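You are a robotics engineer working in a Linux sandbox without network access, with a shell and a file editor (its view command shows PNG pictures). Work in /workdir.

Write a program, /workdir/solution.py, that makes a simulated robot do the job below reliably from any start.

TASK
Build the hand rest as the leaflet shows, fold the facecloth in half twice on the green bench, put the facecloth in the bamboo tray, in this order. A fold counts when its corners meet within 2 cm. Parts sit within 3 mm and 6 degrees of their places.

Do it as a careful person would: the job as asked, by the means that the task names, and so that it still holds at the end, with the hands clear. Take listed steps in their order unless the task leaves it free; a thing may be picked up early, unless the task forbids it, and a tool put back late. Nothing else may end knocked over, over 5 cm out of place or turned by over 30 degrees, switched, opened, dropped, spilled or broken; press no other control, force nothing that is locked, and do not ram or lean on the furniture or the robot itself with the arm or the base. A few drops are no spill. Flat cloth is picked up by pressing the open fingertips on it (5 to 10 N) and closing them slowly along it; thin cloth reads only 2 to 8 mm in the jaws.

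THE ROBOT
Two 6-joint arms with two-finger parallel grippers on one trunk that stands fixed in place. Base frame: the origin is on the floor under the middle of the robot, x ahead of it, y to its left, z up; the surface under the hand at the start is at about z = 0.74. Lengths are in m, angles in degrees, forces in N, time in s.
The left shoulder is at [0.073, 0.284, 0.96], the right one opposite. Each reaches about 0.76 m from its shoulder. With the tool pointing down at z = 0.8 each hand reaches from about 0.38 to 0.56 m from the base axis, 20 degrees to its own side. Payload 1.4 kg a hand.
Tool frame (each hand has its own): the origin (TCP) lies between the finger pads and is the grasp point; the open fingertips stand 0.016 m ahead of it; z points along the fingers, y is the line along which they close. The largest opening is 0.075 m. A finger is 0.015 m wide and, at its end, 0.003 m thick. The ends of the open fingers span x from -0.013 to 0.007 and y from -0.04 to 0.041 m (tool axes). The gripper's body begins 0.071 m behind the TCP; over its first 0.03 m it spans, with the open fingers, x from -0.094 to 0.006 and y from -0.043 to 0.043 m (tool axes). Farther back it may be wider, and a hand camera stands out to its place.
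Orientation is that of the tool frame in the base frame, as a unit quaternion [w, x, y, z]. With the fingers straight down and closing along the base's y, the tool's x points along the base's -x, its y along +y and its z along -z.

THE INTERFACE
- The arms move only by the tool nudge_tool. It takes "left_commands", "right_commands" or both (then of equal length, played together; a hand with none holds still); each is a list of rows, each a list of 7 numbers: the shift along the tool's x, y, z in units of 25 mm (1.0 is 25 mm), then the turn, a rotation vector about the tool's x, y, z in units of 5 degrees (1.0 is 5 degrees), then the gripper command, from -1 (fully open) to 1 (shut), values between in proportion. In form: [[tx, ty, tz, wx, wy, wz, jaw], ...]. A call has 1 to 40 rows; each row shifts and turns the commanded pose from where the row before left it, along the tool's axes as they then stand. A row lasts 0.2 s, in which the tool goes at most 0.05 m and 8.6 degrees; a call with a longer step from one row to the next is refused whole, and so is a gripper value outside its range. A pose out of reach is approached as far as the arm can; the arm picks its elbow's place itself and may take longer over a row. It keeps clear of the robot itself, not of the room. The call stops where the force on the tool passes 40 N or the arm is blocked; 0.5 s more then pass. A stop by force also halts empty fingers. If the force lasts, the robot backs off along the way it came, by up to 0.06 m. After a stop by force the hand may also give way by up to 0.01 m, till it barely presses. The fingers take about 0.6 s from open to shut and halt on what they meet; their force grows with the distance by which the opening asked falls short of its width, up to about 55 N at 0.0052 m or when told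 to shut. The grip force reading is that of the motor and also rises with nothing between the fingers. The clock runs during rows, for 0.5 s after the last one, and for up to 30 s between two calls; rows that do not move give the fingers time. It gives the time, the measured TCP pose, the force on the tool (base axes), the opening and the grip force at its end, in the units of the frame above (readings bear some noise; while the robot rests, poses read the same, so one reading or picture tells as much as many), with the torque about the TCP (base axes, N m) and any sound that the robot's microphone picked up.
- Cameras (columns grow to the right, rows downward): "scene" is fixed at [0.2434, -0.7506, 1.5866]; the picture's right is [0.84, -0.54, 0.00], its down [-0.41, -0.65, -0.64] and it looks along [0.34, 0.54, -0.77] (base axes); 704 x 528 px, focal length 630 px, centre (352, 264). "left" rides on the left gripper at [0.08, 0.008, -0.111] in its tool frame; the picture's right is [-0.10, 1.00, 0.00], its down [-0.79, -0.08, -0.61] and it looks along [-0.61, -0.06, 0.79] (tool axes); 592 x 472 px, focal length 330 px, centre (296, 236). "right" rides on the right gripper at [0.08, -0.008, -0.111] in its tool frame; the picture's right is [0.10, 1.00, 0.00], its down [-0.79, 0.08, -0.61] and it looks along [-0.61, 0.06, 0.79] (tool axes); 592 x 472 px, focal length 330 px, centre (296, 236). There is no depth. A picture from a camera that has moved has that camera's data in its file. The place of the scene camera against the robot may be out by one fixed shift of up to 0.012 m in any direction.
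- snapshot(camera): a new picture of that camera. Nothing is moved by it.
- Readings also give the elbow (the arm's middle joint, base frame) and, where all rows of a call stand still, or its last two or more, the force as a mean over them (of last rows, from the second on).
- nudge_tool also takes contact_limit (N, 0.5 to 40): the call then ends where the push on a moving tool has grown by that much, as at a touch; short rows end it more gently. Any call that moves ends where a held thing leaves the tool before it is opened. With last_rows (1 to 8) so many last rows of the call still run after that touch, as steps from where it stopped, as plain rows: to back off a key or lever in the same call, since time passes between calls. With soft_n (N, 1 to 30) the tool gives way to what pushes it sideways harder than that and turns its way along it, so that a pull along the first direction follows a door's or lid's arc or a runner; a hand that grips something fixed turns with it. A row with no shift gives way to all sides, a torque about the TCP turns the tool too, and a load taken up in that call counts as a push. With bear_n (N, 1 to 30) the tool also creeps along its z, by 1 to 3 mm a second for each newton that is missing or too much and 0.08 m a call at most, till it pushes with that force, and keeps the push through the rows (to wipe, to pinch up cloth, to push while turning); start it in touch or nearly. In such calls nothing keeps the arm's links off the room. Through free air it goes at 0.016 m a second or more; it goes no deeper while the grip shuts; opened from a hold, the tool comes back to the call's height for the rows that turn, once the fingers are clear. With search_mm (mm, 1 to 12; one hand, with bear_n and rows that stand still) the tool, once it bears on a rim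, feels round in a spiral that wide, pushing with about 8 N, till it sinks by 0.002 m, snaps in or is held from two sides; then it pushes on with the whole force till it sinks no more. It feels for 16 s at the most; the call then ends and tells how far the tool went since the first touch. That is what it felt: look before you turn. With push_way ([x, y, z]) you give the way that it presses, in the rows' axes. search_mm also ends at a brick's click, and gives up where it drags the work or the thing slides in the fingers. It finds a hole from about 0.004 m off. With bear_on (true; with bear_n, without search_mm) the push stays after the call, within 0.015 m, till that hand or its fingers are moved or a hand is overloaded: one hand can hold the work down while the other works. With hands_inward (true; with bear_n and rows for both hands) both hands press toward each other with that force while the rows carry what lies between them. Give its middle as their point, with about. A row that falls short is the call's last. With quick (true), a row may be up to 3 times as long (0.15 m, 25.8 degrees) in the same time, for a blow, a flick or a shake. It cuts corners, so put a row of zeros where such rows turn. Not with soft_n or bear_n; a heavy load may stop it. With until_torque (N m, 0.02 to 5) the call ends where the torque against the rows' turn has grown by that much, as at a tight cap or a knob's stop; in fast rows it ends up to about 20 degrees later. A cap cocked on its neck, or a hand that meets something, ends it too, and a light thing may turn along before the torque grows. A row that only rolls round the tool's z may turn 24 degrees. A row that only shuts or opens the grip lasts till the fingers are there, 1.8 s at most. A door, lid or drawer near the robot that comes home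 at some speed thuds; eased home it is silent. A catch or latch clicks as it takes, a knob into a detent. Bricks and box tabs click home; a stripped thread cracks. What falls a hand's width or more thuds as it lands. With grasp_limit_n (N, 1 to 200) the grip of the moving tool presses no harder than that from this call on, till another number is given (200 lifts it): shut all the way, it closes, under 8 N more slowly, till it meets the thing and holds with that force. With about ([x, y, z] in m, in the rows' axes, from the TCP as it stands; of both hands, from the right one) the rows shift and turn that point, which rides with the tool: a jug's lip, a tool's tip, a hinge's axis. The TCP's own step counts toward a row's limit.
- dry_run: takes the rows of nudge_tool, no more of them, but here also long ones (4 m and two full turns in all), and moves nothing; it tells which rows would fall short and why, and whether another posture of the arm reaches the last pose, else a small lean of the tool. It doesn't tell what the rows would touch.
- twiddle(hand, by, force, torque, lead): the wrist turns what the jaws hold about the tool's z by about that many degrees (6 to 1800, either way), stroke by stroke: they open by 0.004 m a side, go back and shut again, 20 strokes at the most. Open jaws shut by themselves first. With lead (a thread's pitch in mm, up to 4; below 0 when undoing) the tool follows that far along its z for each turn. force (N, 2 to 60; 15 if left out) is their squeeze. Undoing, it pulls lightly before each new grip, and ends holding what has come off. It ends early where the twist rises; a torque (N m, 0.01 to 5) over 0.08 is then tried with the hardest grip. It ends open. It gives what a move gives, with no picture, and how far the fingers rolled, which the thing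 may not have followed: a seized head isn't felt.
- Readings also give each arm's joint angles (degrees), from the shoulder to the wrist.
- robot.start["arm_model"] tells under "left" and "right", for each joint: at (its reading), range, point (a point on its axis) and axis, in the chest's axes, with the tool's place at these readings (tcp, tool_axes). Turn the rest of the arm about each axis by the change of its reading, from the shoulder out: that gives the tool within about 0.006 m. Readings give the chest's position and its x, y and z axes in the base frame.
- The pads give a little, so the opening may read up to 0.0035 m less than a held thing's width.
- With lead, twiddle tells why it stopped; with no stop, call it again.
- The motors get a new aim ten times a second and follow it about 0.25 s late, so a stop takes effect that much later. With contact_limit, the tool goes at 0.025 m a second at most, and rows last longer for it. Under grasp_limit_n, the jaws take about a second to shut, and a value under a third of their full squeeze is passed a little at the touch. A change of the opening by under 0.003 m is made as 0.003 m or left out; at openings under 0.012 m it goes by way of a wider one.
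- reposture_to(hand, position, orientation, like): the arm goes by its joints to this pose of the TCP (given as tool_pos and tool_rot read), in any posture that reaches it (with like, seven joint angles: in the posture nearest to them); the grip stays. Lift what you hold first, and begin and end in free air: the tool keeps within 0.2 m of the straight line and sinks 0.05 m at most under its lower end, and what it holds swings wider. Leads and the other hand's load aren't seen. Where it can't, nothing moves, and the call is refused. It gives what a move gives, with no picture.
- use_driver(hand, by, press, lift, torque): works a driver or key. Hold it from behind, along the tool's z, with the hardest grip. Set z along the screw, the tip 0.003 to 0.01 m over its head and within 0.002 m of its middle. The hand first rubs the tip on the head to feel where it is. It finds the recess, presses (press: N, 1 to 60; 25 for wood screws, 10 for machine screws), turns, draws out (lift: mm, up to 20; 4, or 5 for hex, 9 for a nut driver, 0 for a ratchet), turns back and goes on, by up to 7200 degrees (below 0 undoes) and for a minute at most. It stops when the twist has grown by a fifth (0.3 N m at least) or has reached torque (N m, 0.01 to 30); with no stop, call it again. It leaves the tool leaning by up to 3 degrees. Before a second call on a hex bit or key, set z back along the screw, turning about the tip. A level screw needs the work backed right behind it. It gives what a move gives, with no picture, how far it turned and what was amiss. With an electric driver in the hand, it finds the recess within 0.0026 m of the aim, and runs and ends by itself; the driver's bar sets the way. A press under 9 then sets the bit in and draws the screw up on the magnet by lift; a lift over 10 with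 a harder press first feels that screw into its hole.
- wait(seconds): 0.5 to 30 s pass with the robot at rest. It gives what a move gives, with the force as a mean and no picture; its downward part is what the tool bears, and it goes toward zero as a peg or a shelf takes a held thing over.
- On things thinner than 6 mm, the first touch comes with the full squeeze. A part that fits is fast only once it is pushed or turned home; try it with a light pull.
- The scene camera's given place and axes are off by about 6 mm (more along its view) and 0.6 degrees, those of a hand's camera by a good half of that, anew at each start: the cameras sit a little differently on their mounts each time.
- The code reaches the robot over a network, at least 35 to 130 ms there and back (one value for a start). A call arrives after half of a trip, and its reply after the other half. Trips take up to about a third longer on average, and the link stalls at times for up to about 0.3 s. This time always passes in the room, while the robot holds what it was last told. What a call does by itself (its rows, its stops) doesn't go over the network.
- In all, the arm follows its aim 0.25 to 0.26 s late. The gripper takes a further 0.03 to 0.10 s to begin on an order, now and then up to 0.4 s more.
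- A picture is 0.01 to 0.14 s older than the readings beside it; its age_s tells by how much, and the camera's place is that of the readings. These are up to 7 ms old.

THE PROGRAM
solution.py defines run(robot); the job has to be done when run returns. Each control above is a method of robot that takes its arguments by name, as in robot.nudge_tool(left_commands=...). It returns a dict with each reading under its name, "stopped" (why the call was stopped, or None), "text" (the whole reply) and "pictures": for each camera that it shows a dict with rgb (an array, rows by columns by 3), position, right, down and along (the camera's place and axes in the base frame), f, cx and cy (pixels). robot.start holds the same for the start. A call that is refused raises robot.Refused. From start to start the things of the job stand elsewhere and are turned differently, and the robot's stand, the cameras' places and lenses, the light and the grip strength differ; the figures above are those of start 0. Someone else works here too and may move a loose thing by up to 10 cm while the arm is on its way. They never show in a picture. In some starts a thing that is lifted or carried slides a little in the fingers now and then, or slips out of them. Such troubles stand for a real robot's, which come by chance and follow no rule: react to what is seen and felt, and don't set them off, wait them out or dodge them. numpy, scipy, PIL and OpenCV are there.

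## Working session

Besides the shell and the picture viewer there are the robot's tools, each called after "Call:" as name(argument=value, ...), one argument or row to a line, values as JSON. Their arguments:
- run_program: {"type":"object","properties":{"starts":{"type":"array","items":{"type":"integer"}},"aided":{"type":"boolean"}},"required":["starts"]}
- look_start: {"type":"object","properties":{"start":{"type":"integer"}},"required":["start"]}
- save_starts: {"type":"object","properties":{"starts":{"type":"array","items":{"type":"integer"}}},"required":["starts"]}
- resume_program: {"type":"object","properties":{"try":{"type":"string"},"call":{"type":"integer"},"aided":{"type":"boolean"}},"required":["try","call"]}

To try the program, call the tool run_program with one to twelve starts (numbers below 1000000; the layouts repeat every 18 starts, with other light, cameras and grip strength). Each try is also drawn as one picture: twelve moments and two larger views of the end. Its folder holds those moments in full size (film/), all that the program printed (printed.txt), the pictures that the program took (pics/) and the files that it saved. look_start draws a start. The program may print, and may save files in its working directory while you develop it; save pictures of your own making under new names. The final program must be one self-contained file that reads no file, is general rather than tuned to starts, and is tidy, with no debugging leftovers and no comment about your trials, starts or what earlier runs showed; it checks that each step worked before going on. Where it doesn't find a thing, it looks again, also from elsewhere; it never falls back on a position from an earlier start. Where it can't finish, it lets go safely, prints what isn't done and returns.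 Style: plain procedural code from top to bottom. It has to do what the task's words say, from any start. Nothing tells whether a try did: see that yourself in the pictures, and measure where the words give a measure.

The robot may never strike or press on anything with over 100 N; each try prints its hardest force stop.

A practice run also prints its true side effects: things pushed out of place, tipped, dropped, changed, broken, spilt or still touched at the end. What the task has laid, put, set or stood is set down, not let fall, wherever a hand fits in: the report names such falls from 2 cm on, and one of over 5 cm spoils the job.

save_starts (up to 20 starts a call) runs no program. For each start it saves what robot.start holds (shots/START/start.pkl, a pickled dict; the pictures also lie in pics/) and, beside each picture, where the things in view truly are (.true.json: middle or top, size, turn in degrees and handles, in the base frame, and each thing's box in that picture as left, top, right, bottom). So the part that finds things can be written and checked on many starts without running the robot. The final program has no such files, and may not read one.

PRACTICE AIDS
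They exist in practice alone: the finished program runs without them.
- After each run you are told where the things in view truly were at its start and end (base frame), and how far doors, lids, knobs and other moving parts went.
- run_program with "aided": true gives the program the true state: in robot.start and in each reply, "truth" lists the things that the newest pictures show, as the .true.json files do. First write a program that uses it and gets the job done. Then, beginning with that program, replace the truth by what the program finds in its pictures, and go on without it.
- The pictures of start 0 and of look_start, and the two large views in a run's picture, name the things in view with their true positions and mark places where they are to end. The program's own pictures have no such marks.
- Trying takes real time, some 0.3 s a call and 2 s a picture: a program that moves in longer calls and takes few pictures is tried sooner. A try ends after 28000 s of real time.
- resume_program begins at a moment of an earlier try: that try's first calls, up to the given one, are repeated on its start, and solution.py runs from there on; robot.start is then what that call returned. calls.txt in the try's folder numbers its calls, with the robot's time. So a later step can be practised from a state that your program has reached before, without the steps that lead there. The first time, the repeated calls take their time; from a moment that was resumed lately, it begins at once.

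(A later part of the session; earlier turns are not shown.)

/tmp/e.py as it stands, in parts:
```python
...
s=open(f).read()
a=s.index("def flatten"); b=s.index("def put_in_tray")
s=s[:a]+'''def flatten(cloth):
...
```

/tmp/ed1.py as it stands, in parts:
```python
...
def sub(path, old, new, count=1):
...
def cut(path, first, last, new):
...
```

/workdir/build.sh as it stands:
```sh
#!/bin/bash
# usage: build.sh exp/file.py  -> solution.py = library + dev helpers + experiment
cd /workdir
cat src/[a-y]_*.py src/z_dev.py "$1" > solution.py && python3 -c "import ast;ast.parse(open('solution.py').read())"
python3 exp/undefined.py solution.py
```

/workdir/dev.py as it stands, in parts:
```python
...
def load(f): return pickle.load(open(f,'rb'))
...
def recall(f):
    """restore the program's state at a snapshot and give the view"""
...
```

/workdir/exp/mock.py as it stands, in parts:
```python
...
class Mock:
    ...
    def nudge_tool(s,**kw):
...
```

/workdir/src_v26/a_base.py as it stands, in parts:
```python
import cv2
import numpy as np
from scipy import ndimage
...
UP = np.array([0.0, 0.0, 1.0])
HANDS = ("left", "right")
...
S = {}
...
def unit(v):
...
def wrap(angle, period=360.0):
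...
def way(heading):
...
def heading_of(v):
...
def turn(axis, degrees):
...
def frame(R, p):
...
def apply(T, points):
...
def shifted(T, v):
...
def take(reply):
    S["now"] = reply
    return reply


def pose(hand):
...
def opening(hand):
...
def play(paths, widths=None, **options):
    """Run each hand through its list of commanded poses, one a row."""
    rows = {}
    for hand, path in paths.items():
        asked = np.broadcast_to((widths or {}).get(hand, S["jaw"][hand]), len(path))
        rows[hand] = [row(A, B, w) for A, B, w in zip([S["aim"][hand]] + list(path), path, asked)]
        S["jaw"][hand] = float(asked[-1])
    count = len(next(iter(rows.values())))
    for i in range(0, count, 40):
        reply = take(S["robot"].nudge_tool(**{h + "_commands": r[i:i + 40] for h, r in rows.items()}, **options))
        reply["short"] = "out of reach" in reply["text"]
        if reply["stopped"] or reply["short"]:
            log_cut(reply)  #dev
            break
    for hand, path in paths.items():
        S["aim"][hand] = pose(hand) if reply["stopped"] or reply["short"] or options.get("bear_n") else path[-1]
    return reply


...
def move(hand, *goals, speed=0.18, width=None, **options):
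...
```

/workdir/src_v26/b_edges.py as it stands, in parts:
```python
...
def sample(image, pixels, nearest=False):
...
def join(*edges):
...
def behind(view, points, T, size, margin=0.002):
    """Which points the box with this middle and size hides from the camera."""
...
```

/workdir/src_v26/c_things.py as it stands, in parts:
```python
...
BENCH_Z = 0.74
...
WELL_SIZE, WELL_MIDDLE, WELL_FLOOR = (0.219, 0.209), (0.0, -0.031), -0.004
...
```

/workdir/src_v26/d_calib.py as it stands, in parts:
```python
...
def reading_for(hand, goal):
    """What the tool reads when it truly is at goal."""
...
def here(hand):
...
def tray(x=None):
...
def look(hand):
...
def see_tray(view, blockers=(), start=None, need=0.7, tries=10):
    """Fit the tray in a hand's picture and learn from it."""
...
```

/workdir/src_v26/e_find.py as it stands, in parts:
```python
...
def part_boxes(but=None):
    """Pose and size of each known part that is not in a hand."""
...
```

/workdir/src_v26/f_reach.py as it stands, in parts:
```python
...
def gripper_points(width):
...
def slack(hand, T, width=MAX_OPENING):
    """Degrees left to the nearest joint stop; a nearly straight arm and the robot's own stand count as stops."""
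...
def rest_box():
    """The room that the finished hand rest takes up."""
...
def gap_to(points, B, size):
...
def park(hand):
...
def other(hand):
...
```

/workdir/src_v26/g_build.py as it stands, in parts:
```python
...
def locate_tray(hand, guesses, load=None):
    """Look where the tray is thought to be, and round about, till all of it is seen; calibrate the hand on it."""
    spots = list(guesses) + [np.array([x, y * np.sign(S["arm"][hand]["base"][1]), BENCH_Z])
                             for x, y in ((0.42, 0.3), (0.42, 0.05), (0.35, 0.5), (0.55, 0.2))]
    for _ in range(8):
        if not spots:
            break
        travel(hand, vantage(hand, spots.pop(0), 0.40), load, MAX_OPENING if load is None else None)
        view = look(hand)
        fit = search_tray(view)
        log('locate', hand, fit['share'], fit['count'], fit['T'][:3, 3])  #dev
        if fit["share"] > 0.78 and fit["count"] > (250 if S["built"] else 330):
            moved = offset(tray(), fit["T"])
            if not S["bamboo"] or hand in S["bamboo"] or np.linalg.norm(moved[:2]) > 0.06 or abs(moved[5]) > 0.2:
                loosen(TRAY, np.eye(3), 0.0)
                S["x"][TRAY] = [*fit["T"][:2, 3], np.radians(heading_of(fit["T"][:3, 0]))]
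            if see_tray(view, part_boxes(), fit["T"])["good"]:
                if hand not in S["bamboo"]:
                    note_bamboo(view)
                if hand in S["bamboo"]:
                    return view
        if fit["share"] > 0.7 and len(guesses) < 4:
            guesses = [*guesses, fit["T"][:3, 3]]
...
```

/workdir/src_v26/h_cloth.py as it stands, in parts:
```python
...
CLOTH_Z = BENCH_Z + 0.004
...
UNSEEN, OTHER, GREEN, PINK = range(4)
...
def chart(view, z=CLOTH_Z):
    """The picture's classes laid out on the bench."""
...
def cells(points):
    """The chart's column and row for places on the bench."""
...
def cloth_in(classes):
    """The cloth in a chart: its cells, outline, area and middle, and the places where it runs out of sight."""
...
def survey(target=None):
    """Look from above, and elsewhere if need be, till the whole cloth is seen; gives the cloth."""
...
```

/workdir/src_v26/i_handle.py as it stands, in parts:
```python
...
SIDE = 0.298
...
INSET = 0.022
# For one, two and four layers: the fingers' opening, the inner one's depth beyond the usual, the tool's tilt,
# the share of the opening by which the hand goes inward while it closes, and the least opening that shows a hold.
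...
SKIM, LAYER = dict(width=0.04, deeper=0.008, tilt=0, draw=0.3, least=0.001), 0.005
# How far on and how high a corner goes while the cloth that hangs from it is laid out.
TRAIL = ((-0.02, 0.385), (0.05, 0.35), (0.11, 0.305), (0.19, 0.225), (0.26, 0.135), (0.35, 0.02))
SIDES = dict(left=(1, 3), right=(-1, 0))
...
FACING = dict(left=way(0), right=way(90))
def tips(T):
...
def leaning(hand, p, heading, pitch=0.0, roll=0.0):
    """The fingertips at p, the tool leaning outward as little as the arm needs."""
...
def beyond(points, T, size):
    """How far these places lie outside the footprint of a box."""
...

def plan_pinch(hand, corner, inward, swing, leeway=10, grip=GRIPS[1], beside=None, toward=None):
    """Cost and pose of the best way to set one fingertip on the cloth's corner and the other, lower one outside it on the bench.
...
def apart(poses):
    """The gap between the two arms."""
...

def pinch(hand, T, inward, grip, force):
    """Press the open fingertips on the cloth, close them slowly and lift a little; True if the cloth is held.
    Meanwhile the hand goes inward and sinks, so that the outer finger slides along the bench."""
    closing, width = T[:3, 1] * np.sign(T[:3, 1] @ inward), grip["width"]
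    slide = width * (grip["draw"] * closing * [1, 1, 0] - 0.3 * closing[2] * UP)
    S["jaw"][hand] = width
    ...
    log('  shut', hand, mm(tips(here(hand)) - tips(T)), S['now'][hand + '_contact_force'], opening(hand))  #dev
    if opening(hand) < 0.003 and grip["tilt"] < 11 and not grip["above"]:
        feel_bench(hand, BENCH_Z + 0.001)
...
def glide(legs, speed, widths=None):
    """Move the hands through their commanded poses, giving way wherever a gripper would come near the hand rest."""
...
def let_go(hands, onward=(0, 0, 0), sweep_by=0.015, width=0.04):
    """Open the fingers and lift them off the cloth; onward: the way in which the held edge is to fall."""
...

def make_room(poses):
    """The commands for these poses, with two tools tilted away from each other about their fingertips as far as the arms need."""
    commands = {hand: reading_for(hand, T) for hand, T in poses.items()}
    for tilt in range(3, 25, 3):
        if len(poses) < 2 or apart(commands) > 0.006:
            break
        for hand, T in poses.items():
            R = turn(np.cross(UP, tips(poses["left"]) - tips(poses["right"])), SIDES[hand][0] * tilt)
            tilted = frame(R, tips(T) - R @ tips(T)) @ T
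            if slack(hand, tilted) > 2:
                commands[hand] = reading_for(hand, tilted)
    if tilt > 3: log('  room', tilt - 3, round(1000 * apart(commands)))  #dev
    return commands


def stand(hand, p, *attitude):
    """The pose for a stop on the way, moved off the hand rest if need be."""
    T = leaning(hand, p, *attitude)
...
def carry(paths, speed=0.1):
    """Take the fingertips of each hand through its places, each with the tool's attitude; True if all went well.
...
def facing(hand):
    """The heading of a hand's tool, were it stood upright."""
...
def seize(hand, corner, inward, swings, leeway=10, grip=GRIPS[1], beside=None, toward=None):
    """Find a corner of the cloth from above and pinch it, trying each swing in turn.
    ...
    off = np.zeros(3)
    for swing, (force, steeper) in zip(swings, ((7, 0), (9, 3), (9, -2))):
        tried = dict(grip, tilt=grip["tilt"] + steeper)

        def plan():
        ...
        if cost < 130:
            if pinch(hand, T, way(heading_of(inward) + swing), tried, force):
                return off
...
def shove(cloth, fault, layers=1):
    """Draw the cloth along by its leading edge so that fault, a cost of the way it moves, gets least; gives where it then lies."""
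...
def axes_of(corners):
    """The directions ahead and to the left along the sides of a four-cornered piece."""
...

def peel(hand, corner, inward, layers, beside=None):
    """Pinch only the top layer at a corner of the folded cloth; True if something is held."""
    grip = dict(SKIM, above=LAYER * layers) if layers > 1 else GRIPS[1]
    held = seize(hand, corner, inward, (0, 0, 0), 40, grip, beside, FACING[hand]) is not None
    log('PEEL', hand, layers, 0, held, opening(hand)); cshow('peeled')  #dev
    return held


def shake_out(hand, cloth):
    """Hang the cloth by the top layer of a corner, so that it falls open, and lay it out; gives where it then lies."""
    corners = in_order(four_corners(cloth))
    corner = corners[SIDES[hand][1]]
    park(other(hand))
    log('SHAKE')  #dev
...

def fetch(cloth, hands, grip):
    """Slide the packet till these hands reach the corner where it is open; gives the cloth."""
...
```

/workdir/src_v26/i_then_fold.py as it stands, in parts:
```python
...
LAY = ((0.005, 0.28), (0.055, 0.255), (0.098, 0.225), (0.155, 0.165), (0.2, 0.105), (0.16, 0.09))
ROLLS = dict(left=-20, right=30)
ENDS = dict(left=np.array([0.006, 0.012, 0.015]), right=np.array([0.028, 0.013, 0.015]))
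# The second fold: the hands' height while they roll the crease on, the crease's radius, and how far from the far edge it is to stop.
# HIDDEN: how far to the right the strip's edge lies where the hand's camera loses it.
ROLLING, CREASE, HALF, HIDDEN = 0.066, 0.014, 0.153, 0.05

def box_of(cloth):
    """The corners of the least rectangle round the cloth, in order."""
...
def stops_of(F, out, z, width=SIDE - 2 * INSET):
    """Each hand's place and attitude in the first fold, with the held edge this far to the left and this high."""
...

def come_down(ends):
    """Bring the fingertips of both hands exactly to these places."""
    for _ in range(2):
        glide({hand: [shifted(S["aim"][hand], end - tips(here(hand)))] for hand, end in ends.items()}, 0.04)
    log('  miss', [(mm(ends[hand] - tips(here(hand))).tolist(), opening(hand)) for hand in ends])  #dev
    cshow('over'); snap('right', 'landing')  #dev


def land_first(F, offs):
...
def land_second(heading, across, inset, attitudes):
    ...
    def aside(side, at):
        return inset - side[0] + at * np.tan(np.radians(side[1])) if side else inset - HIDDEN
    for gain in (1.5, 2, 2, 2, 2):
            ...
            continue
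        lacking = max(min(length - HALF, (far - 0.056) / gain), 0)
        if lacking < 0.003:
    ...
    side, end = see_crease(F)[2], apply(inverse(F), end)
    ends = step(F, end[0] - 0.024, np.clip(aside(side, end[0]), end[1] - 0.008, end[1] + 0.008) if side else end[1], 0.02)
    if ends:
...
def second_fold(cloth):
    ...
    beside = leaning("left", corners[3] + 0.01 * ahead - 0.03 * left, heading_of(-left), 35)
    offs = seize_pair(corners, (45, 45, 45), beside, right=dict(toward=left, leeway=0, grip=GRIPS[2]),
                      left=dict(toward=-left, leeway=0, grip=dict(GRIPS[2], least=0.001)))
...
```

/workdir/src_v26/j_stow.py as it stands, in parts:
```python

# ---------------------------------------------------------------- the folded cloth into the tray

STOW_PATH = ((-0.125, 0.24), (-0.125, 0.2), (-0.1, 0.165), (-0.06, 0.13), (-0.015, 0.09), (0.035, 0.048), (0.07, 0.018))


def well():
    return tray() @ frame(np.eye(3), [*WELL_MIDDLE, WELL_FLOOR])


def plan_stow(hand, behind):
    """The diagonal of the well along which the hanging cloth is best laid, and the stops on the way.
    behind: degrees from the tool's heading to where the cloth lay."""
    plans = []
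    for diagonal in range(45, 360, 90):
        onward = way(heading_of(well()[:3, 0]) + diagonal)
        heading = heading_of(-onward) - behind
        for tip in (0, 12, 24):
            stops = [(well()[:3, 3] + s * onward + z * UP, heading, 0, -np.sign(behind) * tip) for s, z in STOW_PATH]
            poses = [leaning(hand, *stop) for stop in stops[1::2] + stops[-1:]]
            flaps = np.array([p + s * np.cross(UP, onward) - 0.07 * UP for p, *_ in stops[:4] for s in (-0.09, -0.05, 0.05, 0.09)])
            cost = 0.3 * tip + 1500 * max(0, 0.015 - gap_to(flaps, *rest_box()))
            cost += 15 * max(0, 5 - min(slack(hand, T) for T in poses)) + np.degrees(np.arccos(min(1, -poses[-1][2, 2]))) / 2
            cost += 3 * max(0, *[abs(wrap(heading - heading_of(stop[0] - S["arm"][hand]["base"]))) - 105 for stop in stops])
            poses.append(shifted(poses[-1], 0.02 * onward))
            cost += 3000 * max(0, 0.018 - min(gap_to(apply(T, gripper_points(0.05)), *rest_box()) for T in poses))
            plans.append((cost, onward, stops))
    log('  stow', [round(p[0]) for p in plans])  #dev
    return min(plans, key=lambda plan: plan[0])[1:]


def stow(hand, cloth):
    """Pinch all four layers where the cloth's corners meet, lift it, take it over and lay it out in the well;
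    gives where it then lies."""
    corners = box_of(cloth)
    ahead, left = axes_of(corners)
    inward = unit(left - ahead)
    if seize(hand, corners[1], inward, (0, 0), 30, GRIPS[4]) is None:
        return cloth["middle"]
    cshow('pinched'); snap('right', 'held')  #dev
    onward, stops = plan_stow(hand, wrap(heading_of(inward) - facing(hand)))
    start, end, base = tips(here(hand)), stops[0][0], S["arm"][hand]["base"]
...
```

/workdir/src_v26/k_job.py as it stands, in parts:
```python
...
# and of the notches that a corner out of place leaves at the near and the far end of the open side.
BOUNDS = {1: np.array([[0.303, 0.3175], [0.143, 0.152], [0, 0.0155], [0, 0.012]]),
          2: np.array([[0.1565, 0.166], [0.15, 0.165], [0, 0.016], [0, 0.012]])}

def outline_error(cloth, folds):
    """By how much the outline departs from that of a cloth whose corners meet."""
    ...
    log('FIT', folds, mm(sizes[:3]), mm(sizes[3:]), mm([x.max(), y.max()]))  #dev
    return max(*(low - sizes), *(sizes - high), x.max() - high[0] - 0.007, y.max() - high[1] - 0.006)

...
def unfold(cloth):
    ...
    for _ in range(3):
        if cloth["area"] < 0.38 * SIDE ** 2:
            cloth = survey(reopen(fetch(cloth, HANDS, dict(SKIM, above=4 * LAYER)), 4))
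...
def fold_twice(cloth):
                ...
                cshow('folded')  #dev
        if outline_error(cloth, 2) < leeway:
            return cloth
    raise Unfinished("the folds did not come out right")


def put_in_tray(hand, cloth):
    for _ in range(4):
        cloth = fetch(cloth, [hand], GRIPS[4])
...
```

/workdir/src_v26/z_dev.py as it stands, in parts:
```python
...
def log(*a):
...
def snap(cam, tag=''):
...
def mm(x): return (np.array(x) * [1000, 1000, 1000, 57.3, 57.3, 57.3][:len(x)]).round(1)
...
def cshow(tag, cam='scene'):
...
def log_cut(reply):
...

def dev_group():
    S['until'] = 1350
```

```bash
cd /workdir && python3 - <<'EOF'
import re,glob,collections
F=collections.Counter()
import pickle
def calls(d):
    out=[]
    try:
        with open(d+'/calls.pkl','rb') as f:
            while True: out.append(pickle.load(f))
    except (EOFError,FileNotFoundError): return out
for d in glob.glob('/workdir/runs/03[4-9]_start*')+glob.glob('/workdir/runs/040_start*'):
    for c in calls(d):
        for l in c['reply']['text'].splitlines():
            if 'out of reach' in l: F[re.sub(r'\d+(\.\d+)?','N',l)]+=1
for k,v in F.most_common(): print(v,k)
EOF
cat > exp/q9.py <<'EOF'
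# peels: settings, readings and what came up
import re,glob,sys,numpy as np
for d in sorted(sum([glob.glob(f'/workdir/runs/{r}_start*') for r in sys.argv[1].split(',')],[])):
    L=open(d+'/log.txt').read().splitlines()
    for n,l in enumerate(L):
        w=l[9:].split()
        if w[:1]==['PEEL'] and w[2] in sys.argv[2].split(',') and w[4]=='True':
            t=[m for m in L[max(n-5,0):n] if 'touched' in m][-1]; s=[m for m in L[max(n-5,0):n] if ' shut' in m][-1]
            z=lambda m:float(re.search(r'\[(.*?)\]',m[9:])[1].split()[2])
            nxt=[m for m in L[n+1:n+14] if 'TRUTH' in m and ('peeled' in m or 'undone' in m or 'state' in m)]
            Z=[[c[2]-743 for c in eval(re.search(r'\[\[.*?\]\]',m)[0])] for m in nxt[:2]]
            und=[m for m in L[n+1:n+40] if 'TRUTH undone' in m or 'TRUTH state' in m][:1]
            print(d[-12:].replace('_start','/')[-7:],l[:8],w[1][0],w[2],'touch z',z(t),'F',t.split()[-1],'shut z',z(s),'%.1f'%(1000*float(s.split()[-1])),'lifted %.1f'%(1000*float(w[5])),Z,und and und[0].split('open')[1].split()[0])
EOF
python3 exp/q9.py 038,039,040 2; python3 exp/q9.py 038,039,040 4,3
```

```text
36 left hand out of reach, approached as far as the arm can: row N (row N: joint N at its end (N is at the shoulder); short by N m and N degrees)
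19 left hand out of reach, approached as far as the arm can: row N (row N: the arm is stretched; short by N m and N degrees)
18 right hand out of reach, approached as far as the arm can: row N (row N: the arm is stretched; short by N m and N degrees)
18 right hand out of reach, approached as far as the arm can: row N (row N: joint N at its end (N is at the shoulder); short by N m and N degrees)
11 right hand out of reach, approached as far as the arm can: row N (row N: the arm can't take that pose from this posture; short by N m and N degrees)
5 left hand out of reach, approached as far as the arm can: row N (row N: the arm would meet the other arm; short by N m and N degrees)
5 right hand out of reach, approached as far as the arm can: row N (row N: the arm would meet the robot's body; short by N m and N degrees)
4 left hand out of reach, approached as far as the arm can: row N (row N: the arm can't take that pose from this posture; short by N m and N degrees)
3 right hand out of reach, approached as far as the arm can: row N (row N: the arm would meet the other arm; short by N m and N degrees)
038/101 [ 855.4] r 2 touch z 1.6 F 3.8 shut z -1.7 4.1 lifted 4.1 [[0, 7, 0, 5], [25, 0, 1, 0]] 0.38
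038/103 [ 402.7] r 2 touch z -1.4 F 3.8 shut z -2.5 4.3 lifted 4.3 [[0, 0, 0, 0], [0, 4, 20, 19]] 0.36
038/106 [ 519.6] l 2 touch z -5.1 F 3.2 shut z -6.0 4.2 lifted 4.2 [[1, 0, 20, 28], [2, 0, 0, 29]] 0.61
/038/90 [ 351.9] l 2 touch z -7.2 F 4.0 shut z -6.2 6.8 lifted 3.8 [[14, 11, 0, 10], [11, 1, 1, 9]] 0.65
/038/92 [ 361.1] l 2 touch z -5.0 F 2.3 shut z -7.7 3.7 lifted 3.7 [[12, 7, 0, 6], [7, 7, 0, 9]] 0.69
/038/93 [ 383.7] l 2 touch z -9.4 F 3.4 shut z -11.0 3.5 lifted 3.5 [[3, 0, 17, 24], [2, 0, 26, 18]] 0.65
/038/94 [ 371.1] l 2 touch z -7.7 F 3.1 shut z -8.9 2.4 lifted 2.4 [[10, 16, 1, 6], [6, 29, 2, 7]] 0.68
/038/94 [ 670.3] r 2 touch z -4.3 F 2.4 shut z -5.9 3.6 lifted 3.6 [[0, 0, 0, 0], [5, 0, 0, 30]] 0.44
/038/96 [ 660.9] r 2 touch z 8.5 F 3.6 shut z 6.3 5.8 lifted 5.6 [[18, 12, 7, 0], [0, 0, 0, 19]] 0.35
/038/99 [ 451.4] l 2 touch z -6.9 F 3.2 shut z -8.6 2.4 lifted 2.4 [[7, 0, 0, 10], [35, 0, 0, 18]] 0.68
/038/99 [ 633.9] l 2 touch z -7.3 F 2.9 shut z -8.8 2.4 lifted 2.4 [[7, 17, 1, 0], [43, 31, 0, 0]] 0.62
039/108 [ 462.2] r 2 touch z 7.3 F 4.1 shut z 5.2 4.6 lifted 4.3 [[7, 7, 1, 8], [22, 1, 0, 2]] 0.54
039/113 [ 628.9] l 2 touch z -11.9 F 4.0 shut z -12.6 3.7 lifted 3.7 [[-1, 8, 0, 0]] 0.34
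039/120 [ 380.5] l 2 touch z -8.1 F 2.2 shut z -9.7 2.7 lifted 2.7 [[0, 0, 16, 8], [2, 8, 78, 7]] 0.98
039/122 [ 568.5] l 2 touch z -5.0 F 3.6 shut z -6.4 4.2 lifted 2.4 [[0, 0, 5, 16], [7, 1, 6, 94]] 1.0
040/128 [1161.0] l 2 touch z -9.5 F 3.2 shut z -10.5 6.7 lifted 2.3 [[7, 2, 0, 13], [89, 2, 0, 92]] 0.53
040/128 [1212.4] l 2 touch z -6.7 F 5.1 shut z -7.5 2.0 lifted 2.0 [[13, 2, 0, -7]] 0.62
040/130 [ 475.6] l 2 touch z -10.4 F 6.6 shut z -10.3 4.4 lifted 4.0 [[6, 11, 2, 0], [6, 73, 9, 0]] 1.0
040/131 [ 942.1] r 2 touch z 2.0 F 2.4 shut z -1.3 2.9 lifted 2.6 [[0, 4, 4, 7], [0, 1, 4, 7]] 0.3
040/131 [1207.8] l 2 touch z -4.2 F 5.8 shut z -4.9 2.9 lifted 2.9 [[0, 3, 0, 6], [0, 0, -1, 0]] 0.29
040/133 [ 398.3] l 2 touch z -6.7 F 3.5 shut z -7.9 2.6 lifted 2.6 [[6, 14, 15, 0], [12, 94, 13, 3]] 0.98
040/136 [ 942.8] l 2 touch z -7.0 F 4.3 shut z -8.2 2.0 lifted 2.0 [[14, 15, 0, 0], [93, 15, 0, 4]] 1.0
040/137 [1076.2] l 2 touch z -10.6 F 4.6 shut z -11.0 4.5 lifted 2.4 [[0, 12, 4, 11], [15, 23, 13, 86]] 0.42
040/138 [ 519.5] l 2 touch z -9.6 F 3.5 shut z -10.4 5.1 lifted 2.5 [[6, 7, 13, 7], [6, 81, 79, 7]] 0.53
040/141 [ 810.5] l 2 touch z -8.7 F 3.9 shut z -10.2 5.0 lifted 2.3 [[3, 7, 0, 12], [79, 9, 0, 89]] 0.53
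040/141 [ 874.8] l 2 touch z -7.8 F 10.1 shut z -7.5 5.0 lifted 4.3 [[3, 7, 0, 5], [4, 10, 0, 89]] 0.36
/038/90 [ 623.8] r 4 touch z -5.4 F 3.3 shut z -9.5 3.4 lifted 2.9 [[9, -1, 10, 16], [0, 0, 0, 11]] 0.46
/038/93 [ 714.9] r 4 touch z -13.9 F 5.0 shut z -15.4 2.5 lifted 2.5 [[27, 1, 6, 0], [4, 0, 0, 3]] 0.55
/038/97 [ 480.4] r 4 touch z -4.1 F 1.7 shut z -10.9 2.5 lifted 2.5 [[0, 28, 13, 13], [0, 9, 1, 0]] 0.48
/038/99 [ 401.5] r 4 touch z -5.9 F 4.0 shut z -8.4 4.2 lifted 3.8 [[24, 17, 9, 1], [42, 23, 5, 18]] 0.49
039/121 [ 657.8] l 4 touch z -15.6 F 2.3 shut z -20.0 5.8 lifted 5.4 [[9, 19, 34, 0], [18, 97, 112, 0]] 0.57
039/121 [ 680.3] r 3 touch z -5.2 F 4.3 shut z -7.2 3.6 lifted 3.6 [[18, 97, 112, 0], [4, 19, 0, 0]] 0.57
039/122 [ 429.2] l 4 touch z -10.1 F 3.7 shut z -12.0 3.6 lifted 3.2 [[14, 24, -1, 8], [13, 94, -1, 15]] 1.0
039/122 [ 452.4] r 3 touch z -3.1 F 3.0 shut z -2.3 2.2 lifted 2.0 [[13, 94, -1, 15], [0, 1, 0, 0]] 1.0
039/122 [ 834.4] l 4 touch z -12.8 F 3.7 shut z -16.5 4.0 lifted 3.2 [[11, 13, 4, -1], [20, 18, 7, 0]] 0.27
040/126 [ 582.7] l 4 touch z -9.6 F 3.6 shut z -12.2 4.1 lifted 3.7 [[-1, 30, 16, 0], [0, 109, 18, 7]] 1.0
040/126 [ 608.7] r 3 touch z -3.0 F 1.8 shut z -6.8 4.1 lifted 3.7 [[0, 109, 18, 7], [0, 0, 1, 0]] 1.0
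040/126 [ 826.1] l 4 touch z -8.5 F 2.4 shut z -12.6 4.1 lifted 3.7 [[6, -1, 29, 12], [11, 0, 99, 16]] 0.64
040/126 [ 850.1] r 3 touch z -3.5 F 3.5 shut z -6.2 4.8 lifted 4.8 [[11, 0, 99, 16], [7, 0, 8, 2]] 0.64
040/127 [ 552.3] l 4 touch z -9.6 F 3.8 shut z -12.6 1.9 lifted 1.9 [[10, 12, 23, 0], [14, 23, 97, 1]] 0.54
040/127 [ 573.4] r 3 touch z -0.4 F 2.1 shut z -2.9 6.1 lifted 6.1 [[14, 23, 97, 1]] 0.54
040/128 [ 648.1] l 4 touch z -7.5 F 2.1 shut z -11.8 5.8 lifted 2.6 [[10, 29, 0, 3], [21, 111, 5, 9]] 0.56
040/128 [ 670.2] r 3 touch z -2.2 F 3.0 shut z -5.2 5.8 lifted 5.8 [[21, 111, 5, 9], [17, 4, 26, 8]] 0.56
040/130 [ 758.7] l 4 touch z -10.3 F 2.7 shut z -14.9 4.6 lifted 4.4 [[5, 0, 25, 7], [3, 1, 104, 0]] 1.0
040/130 [ 781.6] r 3 touch z -6.9 F 2.4 shut z -9.1 3.1 lifted 3.1 [[3, 1, 104, 0], [1, 5, 0, 0]] 1.0
040/135 [ 864.1] l 4 touch z -11.4 F 2.9 shut z -15.5 6.7 lifted 6.2 [[7, 20, 25, -1], [15, 97, 101, 5]] 0.5
040/135 [ 886.2] r 3 touch z -7.6 F 3.2 shut z -9.6 2.6 lifted 2.6 [[15, 97, 101, 5], [3, 14, 0, 5]] 0.5
040/136 [ 645.5] l 4 touch z -8.9 F 2.7 shut z -11.6 8.5 lifted 6.5 [[11, 19, 24, -2], [17, 80, 88, 9]] 0.56
040/136 [ 668.2] r 3 touch z -6.4 F 2.0 shut z -9.4 4.8 lifted 2.4 [[17, 80, 88, 9], [4, 4, 43, 9]] 0.56
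040/136 [1184.0] l 4 touch z -10.8 F 2.8 shut z -15.3 4.8 lifted 4.1 [[1, 4, 0, 7], [1, 4, 8, 79]] 1.0
040/136 [1232.1] r 3 touch z -10.7 F 3.2 shut z -12.6 4.8 lifted 3.7 [[1, 4, 8, 79], [1, 0, 7, 16]] 1.0
040/137 [ 604.0] l 4 touch z -11.7 F 2.8 shut z -15.8 3.3 lifted 3.0 [[14, 8, 10, 1], [88, 18, 20, 9]] 1.0
040/137 [ 625.3] r 3 touch z -6.4 F 2.2 shut z -7.5 2.7 lifted 2.7 [[88, 18, 20, 9], [0, 3, 0, 6]] 1.0
040/138 [1080.2] l 4 touch z -9.7 F 3.3 shut z -12.4 5.5 lifted 4.6 [[5, 12, 0, 9], [11, 14, 0, 86]] 1.0
040/138 [1100.4] r 3 touch z -0.7 F 2.9 shut z -4.7 2.5 lifted 2.3 [[11, 14, 0, 86], [7, 0, 0, 15]] 1.0
040/138 [1338.7] l 4 touch z -7.6 F 3.2 shut z -10.7 4.4 lifted 4.2 [[22, 5, 6, 0], [97, 88, 18, 6]] 0.44
040/138 [1361.0] r 3 touch z -3.5 F 2.2 shut z -6.8 2.5 lifted 2.5 [[97, 88, 18, 6], [50, 47, 0, 7]] 0.44
040/141 [ 577.8] l 4 touch z -24.0 F 2.6 shut z -26.4 5.0 lifted 4.0 [[7, 2, 14, 2], [5, 77, 99, 1]] 0.5
040/141 [ 599.3] r 3 touch z 0.1 F 4.1 shut z -1.4 3.3 lifted 3.3 [[5, 77, 99, 1], [2, 16, 0, 1]] 0.5
040/141 [ 992.7] l 4 touch z -22.5 F 2.4 shut z -24.4 5.0 lifted 4.6 [[7, 7, 0, 0], [7, 13, 12, 0]] 0.4
```

```bash
cd /workdir && grep -n "bear_n" src/*.py | cut -c1-120; cat > /tmp/e50.py <<'EOF'
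exec(open('/tmp/ed1.py').read())
sub('/workdir/src/a_base.py','import cv2\n','import re\n\nimport cv2\n')
cut('/workdir/src/a_base.py','    for i in range(0, count, 40):','    return reply\n','''    for first in range(0, count, 40):
        reply = take(S["robot"].nudge_tool(**{h + "_commands": r[first:first + 40] for h, r in rows.items()}, **options))
        reply["short"] = re.findall(r"(left|right) hand out of reach.*?row (\\d+).*?short by ([\\d.]+) m", reply["text"])
        if reply["stopped"] or reply["short"]:
            log_cut(reply)  #dev
            break
    last = first + int(reply["short"][0][1]) if reply["short"] else count
    for hand, path in paths.items():
        S["aim"][hand] = pose(hand) if reply["stopped"] else path[last - 1]
    for hand, _, length in reply["short"]:
        lack = S["aim"][hand][:3, 3] - pose(hand)[:3, 3]
        S["aim"][hand] = shifted(pose(hand), max(np.linalg.norm(lack) - float(length), 0) * unit(lack))
    return reply
''')
EOF
cat /tmp/ed1.py
```

```text
src/a_base.py:210:        S["aim"][hand] = pose(hand) if reply["stopped"] or reply["short"] or options.get("bear_n") els
src/g_build.py:260:            play({hand: [S["aim"][hand]] * 5}, bear_n=12, search_mm=4, push_way=list(map(float, -pose
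import re
def sub(path, old, new, count=1):
    s=open(path).read(); assert s.count(old)>=1, (path, old[:60]); open(path,'w').write(s.replace(old,new) if count==0 else s.replace(old,new,count))
def cut(path, first, last, new):
    s=open(path).read(); a=s.index(first); b=s.index(last,a) if last else len(s); open(path,'w').write(s[:a]+new+s[b:])
```

```bash
cd /workdir && cat > /tmp/e50.py <<'EOF'
exec(open('/tmp/ed1.py').read())
A,I,F,J,K,H=['/workdir/src/%s.py'%n for n in('a_base','i_handle','i_then_fold','j_stow','k_job','h_cloth')]
sub(A,'import cv2\n','import re\n\nimport cv2\n')
cut(A,'    for i in range(0, count, 40):','    return reply\n','''    for first in range(0, count, 40):
        reply = take(S["robot"].nudge_tool(**{h + "_commands": r[first:first + 40] for h, r in rows.items()}, **options))
        reply["short"] = re.findall(r"(left|right) hand out of reach.*?row (\\d+).*?short by ([\\d.]+) m", reply["text"])
        if reply["stopped"] or reply["short"]:
            log_cut(reply)  #dev
            break
    played = min(first + int(reply["short"][0][1]), count) if reply["short"] else count
    for hand, path in paths.items():
        S["aim"][hand] = pose(hand) if reply["stopped"] or options.get("bear_n") else path[played - 1]
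    for hand, _, length in reply["short"]:
        lack = S["aim"][hand][:3, 3] - pose(hand)[:3, 3]
        S["aim"][hand] = shifted(pose(hand), max(np.linalg.norm(lack) - float(length), 0) * unit(lack))
''')
# grips
cut(I,'# For one, two and four layers','# How far on and how high a corner','''# How to pinch: the fingers' opening, the inner one's depth beyond the usual, the tool's tilt, the fingertips' height and push,
# the share of the opening by which the hand goes inward while it closes, and the bounds of an opening that shows a good hold.
PINCH = dict(width=0.04, deeper=-0.003, tilt=7, above=0.0, force=7, draw=0.3, least=0.001, most=0.02)
BOTH_LAYERS = dict(PINCH, width=0.046, deeper=0.006, tilt=12, draw=0.45, least=0.0029)
ALL_LAYERS = dict(PINCH, width=0.055, deeper=0.009, tilt=21, draw=0.45, least=0.0055)
TOP_LAYER, LAYER = dict(PINCH, deeper=0.008, tilt=0), 0.005
''')
for p in (I,F,J,K):
    s=open(p).read().replace('GRIPS[1]','PINCH').replace('GRIPS[2]','BOTH_LAYERS').replace('GRIPS[4]','ALL_LAYERS').replace('SKIM','TOP_LAYER'); open(p,'w').write(s)
sub(I,'def pinch(hand, T, inward, grip, force):','def pinch(hand, T, inward, grip):')
sub(I,'    closing, width = T[:3, 1] * np.sign(T[:3, 1] @ inward), grip["width"]\n','    closing, width, force = T[:3, 1] * np.sign(T[:3, 1] @ inward), grip["width"], grip["force"]\n')
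sub(I,'''    if opening(hand) < 0.003 and grip["tilt"] < 11''','''    if opening(hand) > grip["most"]:
        move(hand, shifted(light, pose(hand)[:3, 3] - touched[:3, 3]), speed=0.05)
        return False
    if opening(hand) < 0.003 and grip["tilt"] < 11''')
sub(I,'''    for swing, (force, steeper) in zip(swings, ((7, 0), (9, 3), (9, -2))):
        tried = dict(grip, tilt=grip["tilt"] + steeper)''','''    for swing, (harder, steeper) in zip(swings, ((0, 0), (2, 3), (2, -2))):
        tried = dict(grip, force=grip["force"] + harder, tilt=grip["tilt"] + steeper)''')
sub(I,'tried, force):','tried):')
cut(I,'def peel(','def shake_out','''def peel(hand, corner, inward, layers, beside=None):
    """Pinch only the top layer at a corner of the folded cloth, trying anew where the hold is too thick; True if something is held."""
    top = dict(TOP_LAYER, above=LAYER * layers, most=0.0044)
    grips = [top, dict(top, deeper=0.022, force=5), dict(top, width=0.03, force=4), dict(top, most=0.02)] if layers > 1 else [PINCH] * 2
    for grip in grips:
        held = seize(hand, corner, inward, (0,), 40, grip, beside, FACING[hand]) is not None
        log('PEEL', hand, layers, grips.index(grip), held, opening(hand)); cshow('peeled')  #dev
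        if held:
            break
    return held


''')
cut(I,'def make_room(','def stand(','''def make_room(poses):
    """The commands for these poses, with two tools tilted away from each other about their fingertips as far as the arms need."""
    best = {hand: reading_for(hand, T) for hand, T in poses.items()}
    if len(poses) < 2:
        return best
    across = np.cross(UP, tips(poses["left"]) - tips(poses["right"]))
    for tilt, axis in ((tilt, axis) for tilt in range(3, 25, 3) for axis in (across, way(180))):
        if apart(best) > 0.006:
            break
        turns = {hand: turn(axis, SIDES[hand][0] * tilt) for hand in HANDS}
        tilted = {hand: frame(turns[hand], tips(T) - turns[hand] @ tips(T)) @ T for hand, T in poses.items()}
        best = max(best, {hand: reading_for(hand, T if slack(hand, T) > 2 else poses[hand]) for hand, T in tilted.items()}, key=apart)
    if tilt > 3: log('  room', tilt, round(1000 * apart(best)))  #dev
    return best


''')
cut(I,'def fetch(',None,'''def fetch(cloth, hands, grip, hold=0.0):
    """Slide the packet till these hands reach its open side, at its corners or this far from them; gives the cloth."""
    for _ in range(2):
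        corners = box_of(cloth)
        ahead, left = axes_of(corners)
        spot, inward, leeway = (corners[1] - hold * ahead, left, 10) if hold else (corners[1], unit(left - ahead), 30)

        def cost(shift):
            costs = [plan_pinch(hand, spot + shift, inward, 0, leeway, grip, None, None if hold else FACING[hand])[0] for hand in hands]
            return max(costs) + 300 * np.linalg.norm(shift)
        if cost(np.zeros(3)) < 90:
            break
        goals = corners + min((np.array([x, y, 0]) for x in (0, -0.05, -0.1) for y in (-0.08, -0.04, 0, 0.04)), key=cost)
        cloth = survey(shove(cloth, lambda T: 2000 * np.linalg.norm(apply(T, corners) - goals, axis=1).mean(), 4))
    return cloth
''')
# folds
sub(F,'np.array([0.006, 0.012, 0.015]), right=np.array([0.028,','np.array([0.004, 0.012, 0.015]), right=np.array([0.025,')
sub(F,'0.066, 0.014, 0.153, 0.05','0.066, 0.014, 0.157, 0.05')
sub(F,'(far - 0.056) / gain','(far - 0.064) / gain')
sub(F,'end[0] - 0.024','end[0] - 0.032')
sub(F,'return inset - side[0] + at * np.tan(np.radians(side[1])) if side else inset - HIDDEN','return inset - 0.005 - (side[0] - at * np.tan(np.radians(side[1])) if side else HIDDEN)')
cut(F,'def come_down(','    log(\'  miss\'','''def come_down(ends):
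    """Bring the fingertips of both hands to these places, as nearly as the cloth between them allows."""
    line = unit(ends["left"] - ends["right"])
    for _ in range(2):
        lacks = {hand: end - tips(here(hand)) for hand, end in ends.items()}
        pull = max((lacks["left"] - lacks["right"]) @ line / 2, 0) * line
        glide({hand: [shifted(S["aim"][hand], lack - SIDES[hand][0] * pull)] for hand, lack in lacks.items()}, 0.04)
''')
# survey
sub(H,'''        view = look(hand)
        see_tray(view, part_boxes(), need=0.8)
        new = chart(view)
''','''        early = cloth_in(chart(look(hand)))  #dev
        take(S["robot"].wait(seconds=0.5))
        view = look(hand)
        late = cloth_in(chart(view)); early and late and np.linalg.norm(early['middle'] - late['middle']) > 0.005 and log('  SWAY', mm(late['middle'] - early['middle']))  #dev
        see_tray(view, part_boxes(), need=0.8)
        new = chart(view)
''')
open(J,'w').write('''

# ---------------------------------------------------------------- the folded cloth into the tray

# The packet is held at its open side, this far from its corners. Its path: how far before the end and how high the hold is.
HOLD = 0.045
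STOW_PATH = ((0.18, 0.22), (0.18, 0.184), (0.157, 0.152), (0.12, 0.12), (0.078, 0.083), (0.032, 0.045), (0, 0.018))


def well():
    return tray() @ frame(np.eye(3), [*WELL_MIDDLE, WELL_FLOOR])


def stops_for(G, twist, roll):
    """The way on and the stops that lay the hanging packet at G; twist: degrees from its ahead to the tool's heading."""
    onward = G[:3, :3] @ unit([0.16 - HOLD, -0.14, 0])
    attitude = heading_of(G[:3, 0]) + twist, 0, roll * np.sign(np.cos(np.radians(twist)))
    return onward, [(apply(G, [0.075 - HOLD, -0.058, z]) - s * onward, *attitude) for s, z in STOW_PATH]


def plan_stow(hand, twist):
    """The best of the four ways for the packet to lie in the well: the way on and the stops."""
    plans = []
    for quarter in range(0, 360, 90):
        G = well() @ frame(turn(UP, quarter), 0)
        for roll in (12, 0, -12, -24):
            onward, stops = stops_for(G, twist, roll)
            poses = [leaning(hand, *stop) for stop in stops[1::2] + stops[-1:]]
            flaps = np.array([p + s * G[:3, 0] - 0.09 * UP for p, *_ in stops[:4] for s in (-0.1, -0.05, 0.05, 0.1)])
            cost = 0.3 * (12 - roll) + 1500 * max(0, 0.015 - gap_to(flaps, *rest_box()))
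            cost += 15 * max(0, 5 - min(slack(hand, T) for T in poses)) + np.degrees(np.arccos(min(1, -poses[-1][2, 2]))) / 4
            cost += 3 * max(0, *[abs(wrap(heading - heading_of(p - S["arm"][hand]["base"]))) - 105 for p, heading, *_ in stops])
            poses.append(shifted(poses[-1], -0.02 * G[:3, 1]))
            cost += 3000 * max(0, 0.018 - min(gap_to(apply(T, gripper_points(0.04)), *rest_box()) for T in poses))
            plans.append((cost, onward, stops))
    log('  stow', [round(p[0]) for p in plans])  #dev
    return min(plans, key=lambda plan: plan[0])[1:]


def take_packet(hand, corners):
    """Pinch the packet's open side and lift it a little; True if no layer stays behind."""
    ahead, left = axes_of(corners)
    for deeper in (0, -0.006, 0.006):
        off = seize(hand, corners[1] - HOLD * ahead, left, (0, 0), 10, dict(ALL_LAYERS, deeper=ALL_LAYERS["deeper"] + deeper))
        if off is None:
            return False
        cshow('pinched')  #dev
        low, edge = S["aim"][hand], corners[1] + off + np.outer(np.linspace(-0.02, 0.02, 9) - HOLD, ahead)
        move(hand, shifted(low, 0.025 * left + 0.045 * UP), speed=0.06)
        under_it = sample(chart(look(hand)), cells(np.vstack([edge + 0.012 * left, edge + 0.022 * left])), nearest=True)
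        log('  UNDER', ''.join(map(str, under_it)), opening(hand), mm(off)[:2]); c = cshow('raised')  #dev
        if c and min(p[2] for p in c['own_corners']) > 0.757: return True  #dev
        if opening(hand) > ALL_LAYERS["least"] and (under_it == PINK).mean() < 0.3:
            return True
        move(hand, low, speed=0.06)
        let_go([hand], -left, 0.0)
    return False


def stow(hand, cloth):
    """Lift the packet, take it over and lay it out in the well; gives where it then lies."""
    corners = box_of(cloth)
    ahead, left = axes_of(corners)
    if not take_packet(hand, corners):
        return cloth["middle"]
    onward, stops = plan_stow(hand, wrap(facing(hand) - heading_of(ahead)))
    if S.get('bench trial'): onward, stops = stops_for(frame(turn(UP, heading_of(ahead)), corners.mean(0) - 0.02 * ahead), wrap(facing(hand) - heading_of(ahead)), 12)  #dev
    start, end, base = tips(here(hand)), stops[0][0], S["arm"][hand]["base"]
    top = (start + 0.04 * (left - ahead)) * [1, 1, 0] + (BENCH_Z + 0.23) * UP
    top = top - max(0, np.linalg.norm((top - base)[:2]) - 0.48) * unit((top - base) * [1, 1, 0])
    over_rest = beyond(np.linspace(top, end, 20), *rest_box()).min() < 0.07
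    twists = wrap(facing(hand) - heading_of(top - base)), wrap(stops[0][1] - heading_of(end - base))
    path = [(start + (top - start) * s, facing(hand)) for s in (0.33, 0.67, 1.0)]
    for s in np.linspace(0, 1, 7):
        p = top + s * (end - top)
        p[2] = BENCH_Z + 0.31 if over_rest else p[2]
        path.append((p, heading_of(p - base) + twists[0] + s * (twists[1] - twists[0]), 0, s * stops[0][3]))
    carry({hand: path}, 0.1)
    log('  lifted', opening(hand), over_rest); cshow('hang')  #dev
    carry({hand: stops}, 0.07)
    log('  laid', opening(hand), mm(tips(here(hand)) - stops[-1][0])); cshow('laid'); snap('right', 'held')  #dev
    let_go([hand], onward, 0.0)
    if S.get('bench trial'): return corners.mean(0)  #dev
    return well()[:3, 3]
''')
cut(K,'BOUNDS = ','def outline_error','''BOUNDS = {1: np.array([[0.3, 0.316], [0.141, 0.153], [0, 0.016], [0, 0.0145]]),
          2: np.array([[0.151, 0.166], [0.146, 0.165], [0, 0.013], [0, 0.02]])}


''')
sub(K,'cloth["area"] < 0.38 * SIDE ** 2','cloth["area"] < 0.42 * SIDE ** 2')
sub(K,'x.max() - high[0] - 0.007','x.max() - high[0] - 0.005')
sub(K,'fetch(cloth, [hand], ALL_LAYERS)','fetch(cloth, [hand], ALL_LAYERS, HOLD)')
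EOF
python3 /tmp/e50.py && ./build.sh exp/none.py; ls -la exp/layout1.pkl; cat exp/lay.py | head -30
```

```text
-rw-r--r-- 1 agent agent 1636 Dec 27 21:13 exp/layout1.pkl
exec(open('/workdir/dev.py').read())
def layout(s):
    if os.path.exists(f'/workdir/exp/layout{s}.pkl'): return load(f'/workdir/exp/layout{s}.pkl')
    out={}
    for d in glob.glob('/workdir/runs/*_start*'):
        if int(d.split('start')[1])%18==s:
            for f in sorted(glob.glob(d+'/snap_*'))[:14]:
                for t in load(f).get('truth') or []:
                    if t['name']!='facecloth': out.setdefault(t['name']+(' top' if 'top' in t and 'centre' not in t else ''),t)
    for f in glob.glob(f'/workdir/shots/{s}/pics/*.true.json')+glob.glob(f'/workdir/shots/{s}/*.true.json'):
        j=json.load(open(f)); j=j if isinstance(j,list) else j.get('things',j)
        for t in j:
            key=t['name']+(' top' if 'top' in t and 'centre' not in t else '')
            out[key]=t
    pickle.dump(out,open(f'/workdir/exp/layout{s}.pkl','wb'))
    return out
def rect(c,yaw,size): return apply(frame(turn(UP,yaw),c),[[a*size[0]/2,b*size[1]/2,0] for a,b in ((1,1),(-1,1),(-1,-1),(1,-1))])
def px(p): p=np.asarray(p); return np.round(np.stack([(0.75-p[...,1])*280,(1.0-p[...,0])*280],-1)).astype(np.int32)
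def plan_picture(L):
    im=np.full((290,390,3),40,np.uint8)
    b=L['green bench top']; cv2.fillConvexPoly(im,px(rect(b['top'],b['yaw'],(0.847,0.695))),(60,150,90))
    t=L['bamboo tray']; cv2.fillConvexPoly(im,px(rect(t['centre'],t['yaw'],TRAY_SIZE)),(200,160,80))
    cv2.fillConvexPoly(im,px(rect(apply(tframe(t),[0,0.1105,0]),t['yaw'],SIZE['bridge'])),(90,50,30))
    if 'hand rest leaflet' in L:
        l=L['hand rest leaflet']; cv2.fillConvexPoly(im,px(rect(l['centre'],l['yaw'],l['size'])),(240,240,240))
    if 'facecloth' in L: cv2.fillConvexPoly(im,px(np.array(L['facecloth']['corners'])),(255,80,160))
    for y in (0.3,-0.3):
        cv2.circle(im,tuple(px([0.06,y]).tolist()),6,(0,0,0),-1)
        for r in (0.47,0.6): cv2.circle(im,tuple(px([0.06,y]).tolist()),int(r*280),(0,0,200),1)
    return im
```

```bash
cd /workdir && cat > /tmp/e51.py <<'EOF'
exec(open('/tmp/ed1.py').read())
K,Z='/workdir/src/k_job.py','/workdir/src/z_dev.py'
sub(K,'''        if outline_error(cloth, 2) < leeway:
            return cloth
''','''        if S.get('trials') and S['now']['t'] > 620 and outline_error(cloth, 2) < 0.015: return cloth  #dev
        if outline_error(cloth, 2) < leeway:
            return cloth
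''')
sub(K,'''        put_in_tray(hand, cloth)
''','''        if S.get('trials'): cloth = bench_trials(hand, cloth)  #dev
        put_in_tray(hand, cloth)
''')
cut(Z,'def dev_group():',None,'''def dev_group():
    S['until'] = 800; S['trials'] = True

def bench_trials(hand, cloth):
    global HOLD
    variants = [(0.045, 21, 0.009), (0.06, 21, 0.009), (0.045, 27, 0.009)]
    k0 = int(abs(S['robot'].start['right_joint angles'][0]) * 10 + abs(S['x'][42]) * 1e4)
    for k in range(3):
        if S['now']['t'] > 930 or outline_error(cloth, 2) > 0.015: break
        HOLD, ALL_LAYERS['tilt'], ALL_LAYERS['deeper'] = variants[(k + k0) % 3]
        log('VARIANT', HOLD, ALL_LAYERS['tilt']); S['bench trial'] = True
        cloth = fetch(cloth, [hand], ALL_LAYERS, HOLD); park(other(hand))
        cloth = survey(stow(hand, cloth)); cshow('tried')
    S['bench trial'] = False
    HOLD, ALL_LAYERS['tilt'], ALL_LAYERS['deeper'] = variants[0]
    return cloth
''')
EOF
python3 /tmp/e51.py && ./build.sh exp/none.py; cat > exp/r2.py <<'EOF'
# stow planning on recorded packets
exec(open('/workdir/dev.py').read())
import time
seen=set()
def log(*a):
    if 'stow' in a[0]: print('   ',a[1])
for d in sorted(sum([glob.glob(f'/workdir/runs/{r}_start*') for r in ('040','039','038','037')],[]),reverse=True):
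    s=int(d.split('start')[1])%18
    if s in seen: continue
    for f in sorted(glob.glob(d+'/snap_*_survey.pkl'))[::-1]:
        r=load(f); c=[q for q in r['truth'] if q['name']=='facecloth']
        if c and c[0].get('lies_open') and c[0]['lies_open']<0.31 and len(r['S']['built'])==5:
            r,v=recall(f); cl=cloth_in(chart(v))
            if not cl or len(cl['hidden']) or cl['middle'][1]<0: continue
            co=box_of(cl); a,l=axes_of(co); cost,T=plan_pinch('right',co[1]-HOLD*a,l,0,10,ALL_LAYERS)
            R=T[:3,:3]; fac=heading_of(-Rotation.align_vectors([-UP],[R[:,2]])[0].as_matrix()@R[:,0])
            print(s,'corner',co[1][:2].round(2),'yaw',round(heading_of(a)),'pinch',round(cost),'twist',round(wrap(fac-heading_of(a))),'tray',S['x'][42:44].round(2),round(np.degrees(S['x'][44])))
            t=time.time(); on,st=plan_stow('right',wrap(fac-heading_of(a))); seen.add(s); break
EOF
python3 exp/r2.py; python3 - <<'EOF'
exec(open('/workdir/dev.py').read())
def log(*a): print(*a)
r,v=recall(sorted(glob.glob('/workdir/runs/040_start137/snap_*scene_hang*'))[0])
F=frame(turn(UP,5),[0.3,0.17,CLOTH_Z])
for dy in (0.02,0.04):
  for out,z in LAY[2:5]:
    st=stops_of(F,out+dy,z); P={h:leaning(h,*s) for h,s in st.items()}; print(out,round(1000*apart({h:reading_for(h,T) for h,T in P.items()})),end=' '); make_room(P)
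EOF
```

```text
15 corner [0.49 0.11] yaw 0 pinch 3 twist -10 tray [ 0.32 -0.3 ] -153
    [225, 228, 255, 499, 39, 34, 80, 133, 100, 60, 21, 17, 128, 129, 135, 142]
12 corner [0.59 0.02] yaw -3 pinch 16 twist -3 tray [ 0.54 -0.29] 0
    [4, 6, 11, 18, 44, 58, 80, 105, 345, 334, 328, 331, 56, 56, 63, 67]
11 corner [0.48 0.08] yaw -23 pinch 2 twist 0 tray [ 0.32 -0.26] 67
    [3, 4, 10, 17, 212, 230, 277, 333, 156, 121, 83, 73, 56, 56, 63, 69]
10 corner [ 0.62 -0.02] yaw 0 pinch 18 twist -13 tray [ 0.44 -0.22] 164
    [140, 141, 147, 154, 158, 130, 142, 147, 100, 58, 20, 17, 55, 56, 63, 69]
9 corner [0.56 0.  ] yaw 11 pinch 8 twist -11 tray [ 0.41 -0.31] -162
    [222, 222, 229, 236, 39, 34, 80, 136, 100, 59, 21, 17, 79, 80, 86, 93]
7 corner [ 0.58 -0.03] yaw 0 pinch 8 twist -11 tray [ 0.39 -0.25] -134
    [184, 185, 192, 198, 39, 34, 80, 136, 100, 59, 21, 17, 141, 142, 148, 155]
5 corner [0.48 0.08] yaw -6 pinch 1 twist 0 tray [ 0.43 -0.25] -27
    [3, 4, 10, 17, 50, 34, 80, 93, 301, 272, 248, 217, 113, 114, 120, 127]
4 corner [0.53 0.08] yaw -4 pinch 10 twist -11 tray [ 0.35 -0.23] 5
    [3, 4, 10, 17, 39, 34, 80, 136, 348, 331, 323, 316, 86, 86, 93, 99]
2 corner [0.57 0.  ] yaw 0 pinch 8 twist -11 tray [ 0.49 -0.26] 86
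    [2, 5, 10, 17, 200, 230, 277, 333, 135, 95, 56, 51, 56, 57, 63, 69]
1 corner [0.55 0.19] yaw -1 pinch 53 twist 2 tray [ 0.44 -0.18] 21
    [3, 4, 10, 17, 83, 66, 110, 119, 238, 224, 230, 254, 56, 56, 63, 69]
0 corner [ 0.61 -0.03] yaw 0 pinch 18 twist -13 tray [ 0.45 -0.41] 153
    [177, 177, 184, 190, 112, 96, 142, 157, 100, 58, 20, 17, 54, 56, 63, 69]
0.098 12 0.155 -2   room 9 6
0.2 32 0.098 4   room 6 10
0.155 -6   room 15 11
0.2 46 
```

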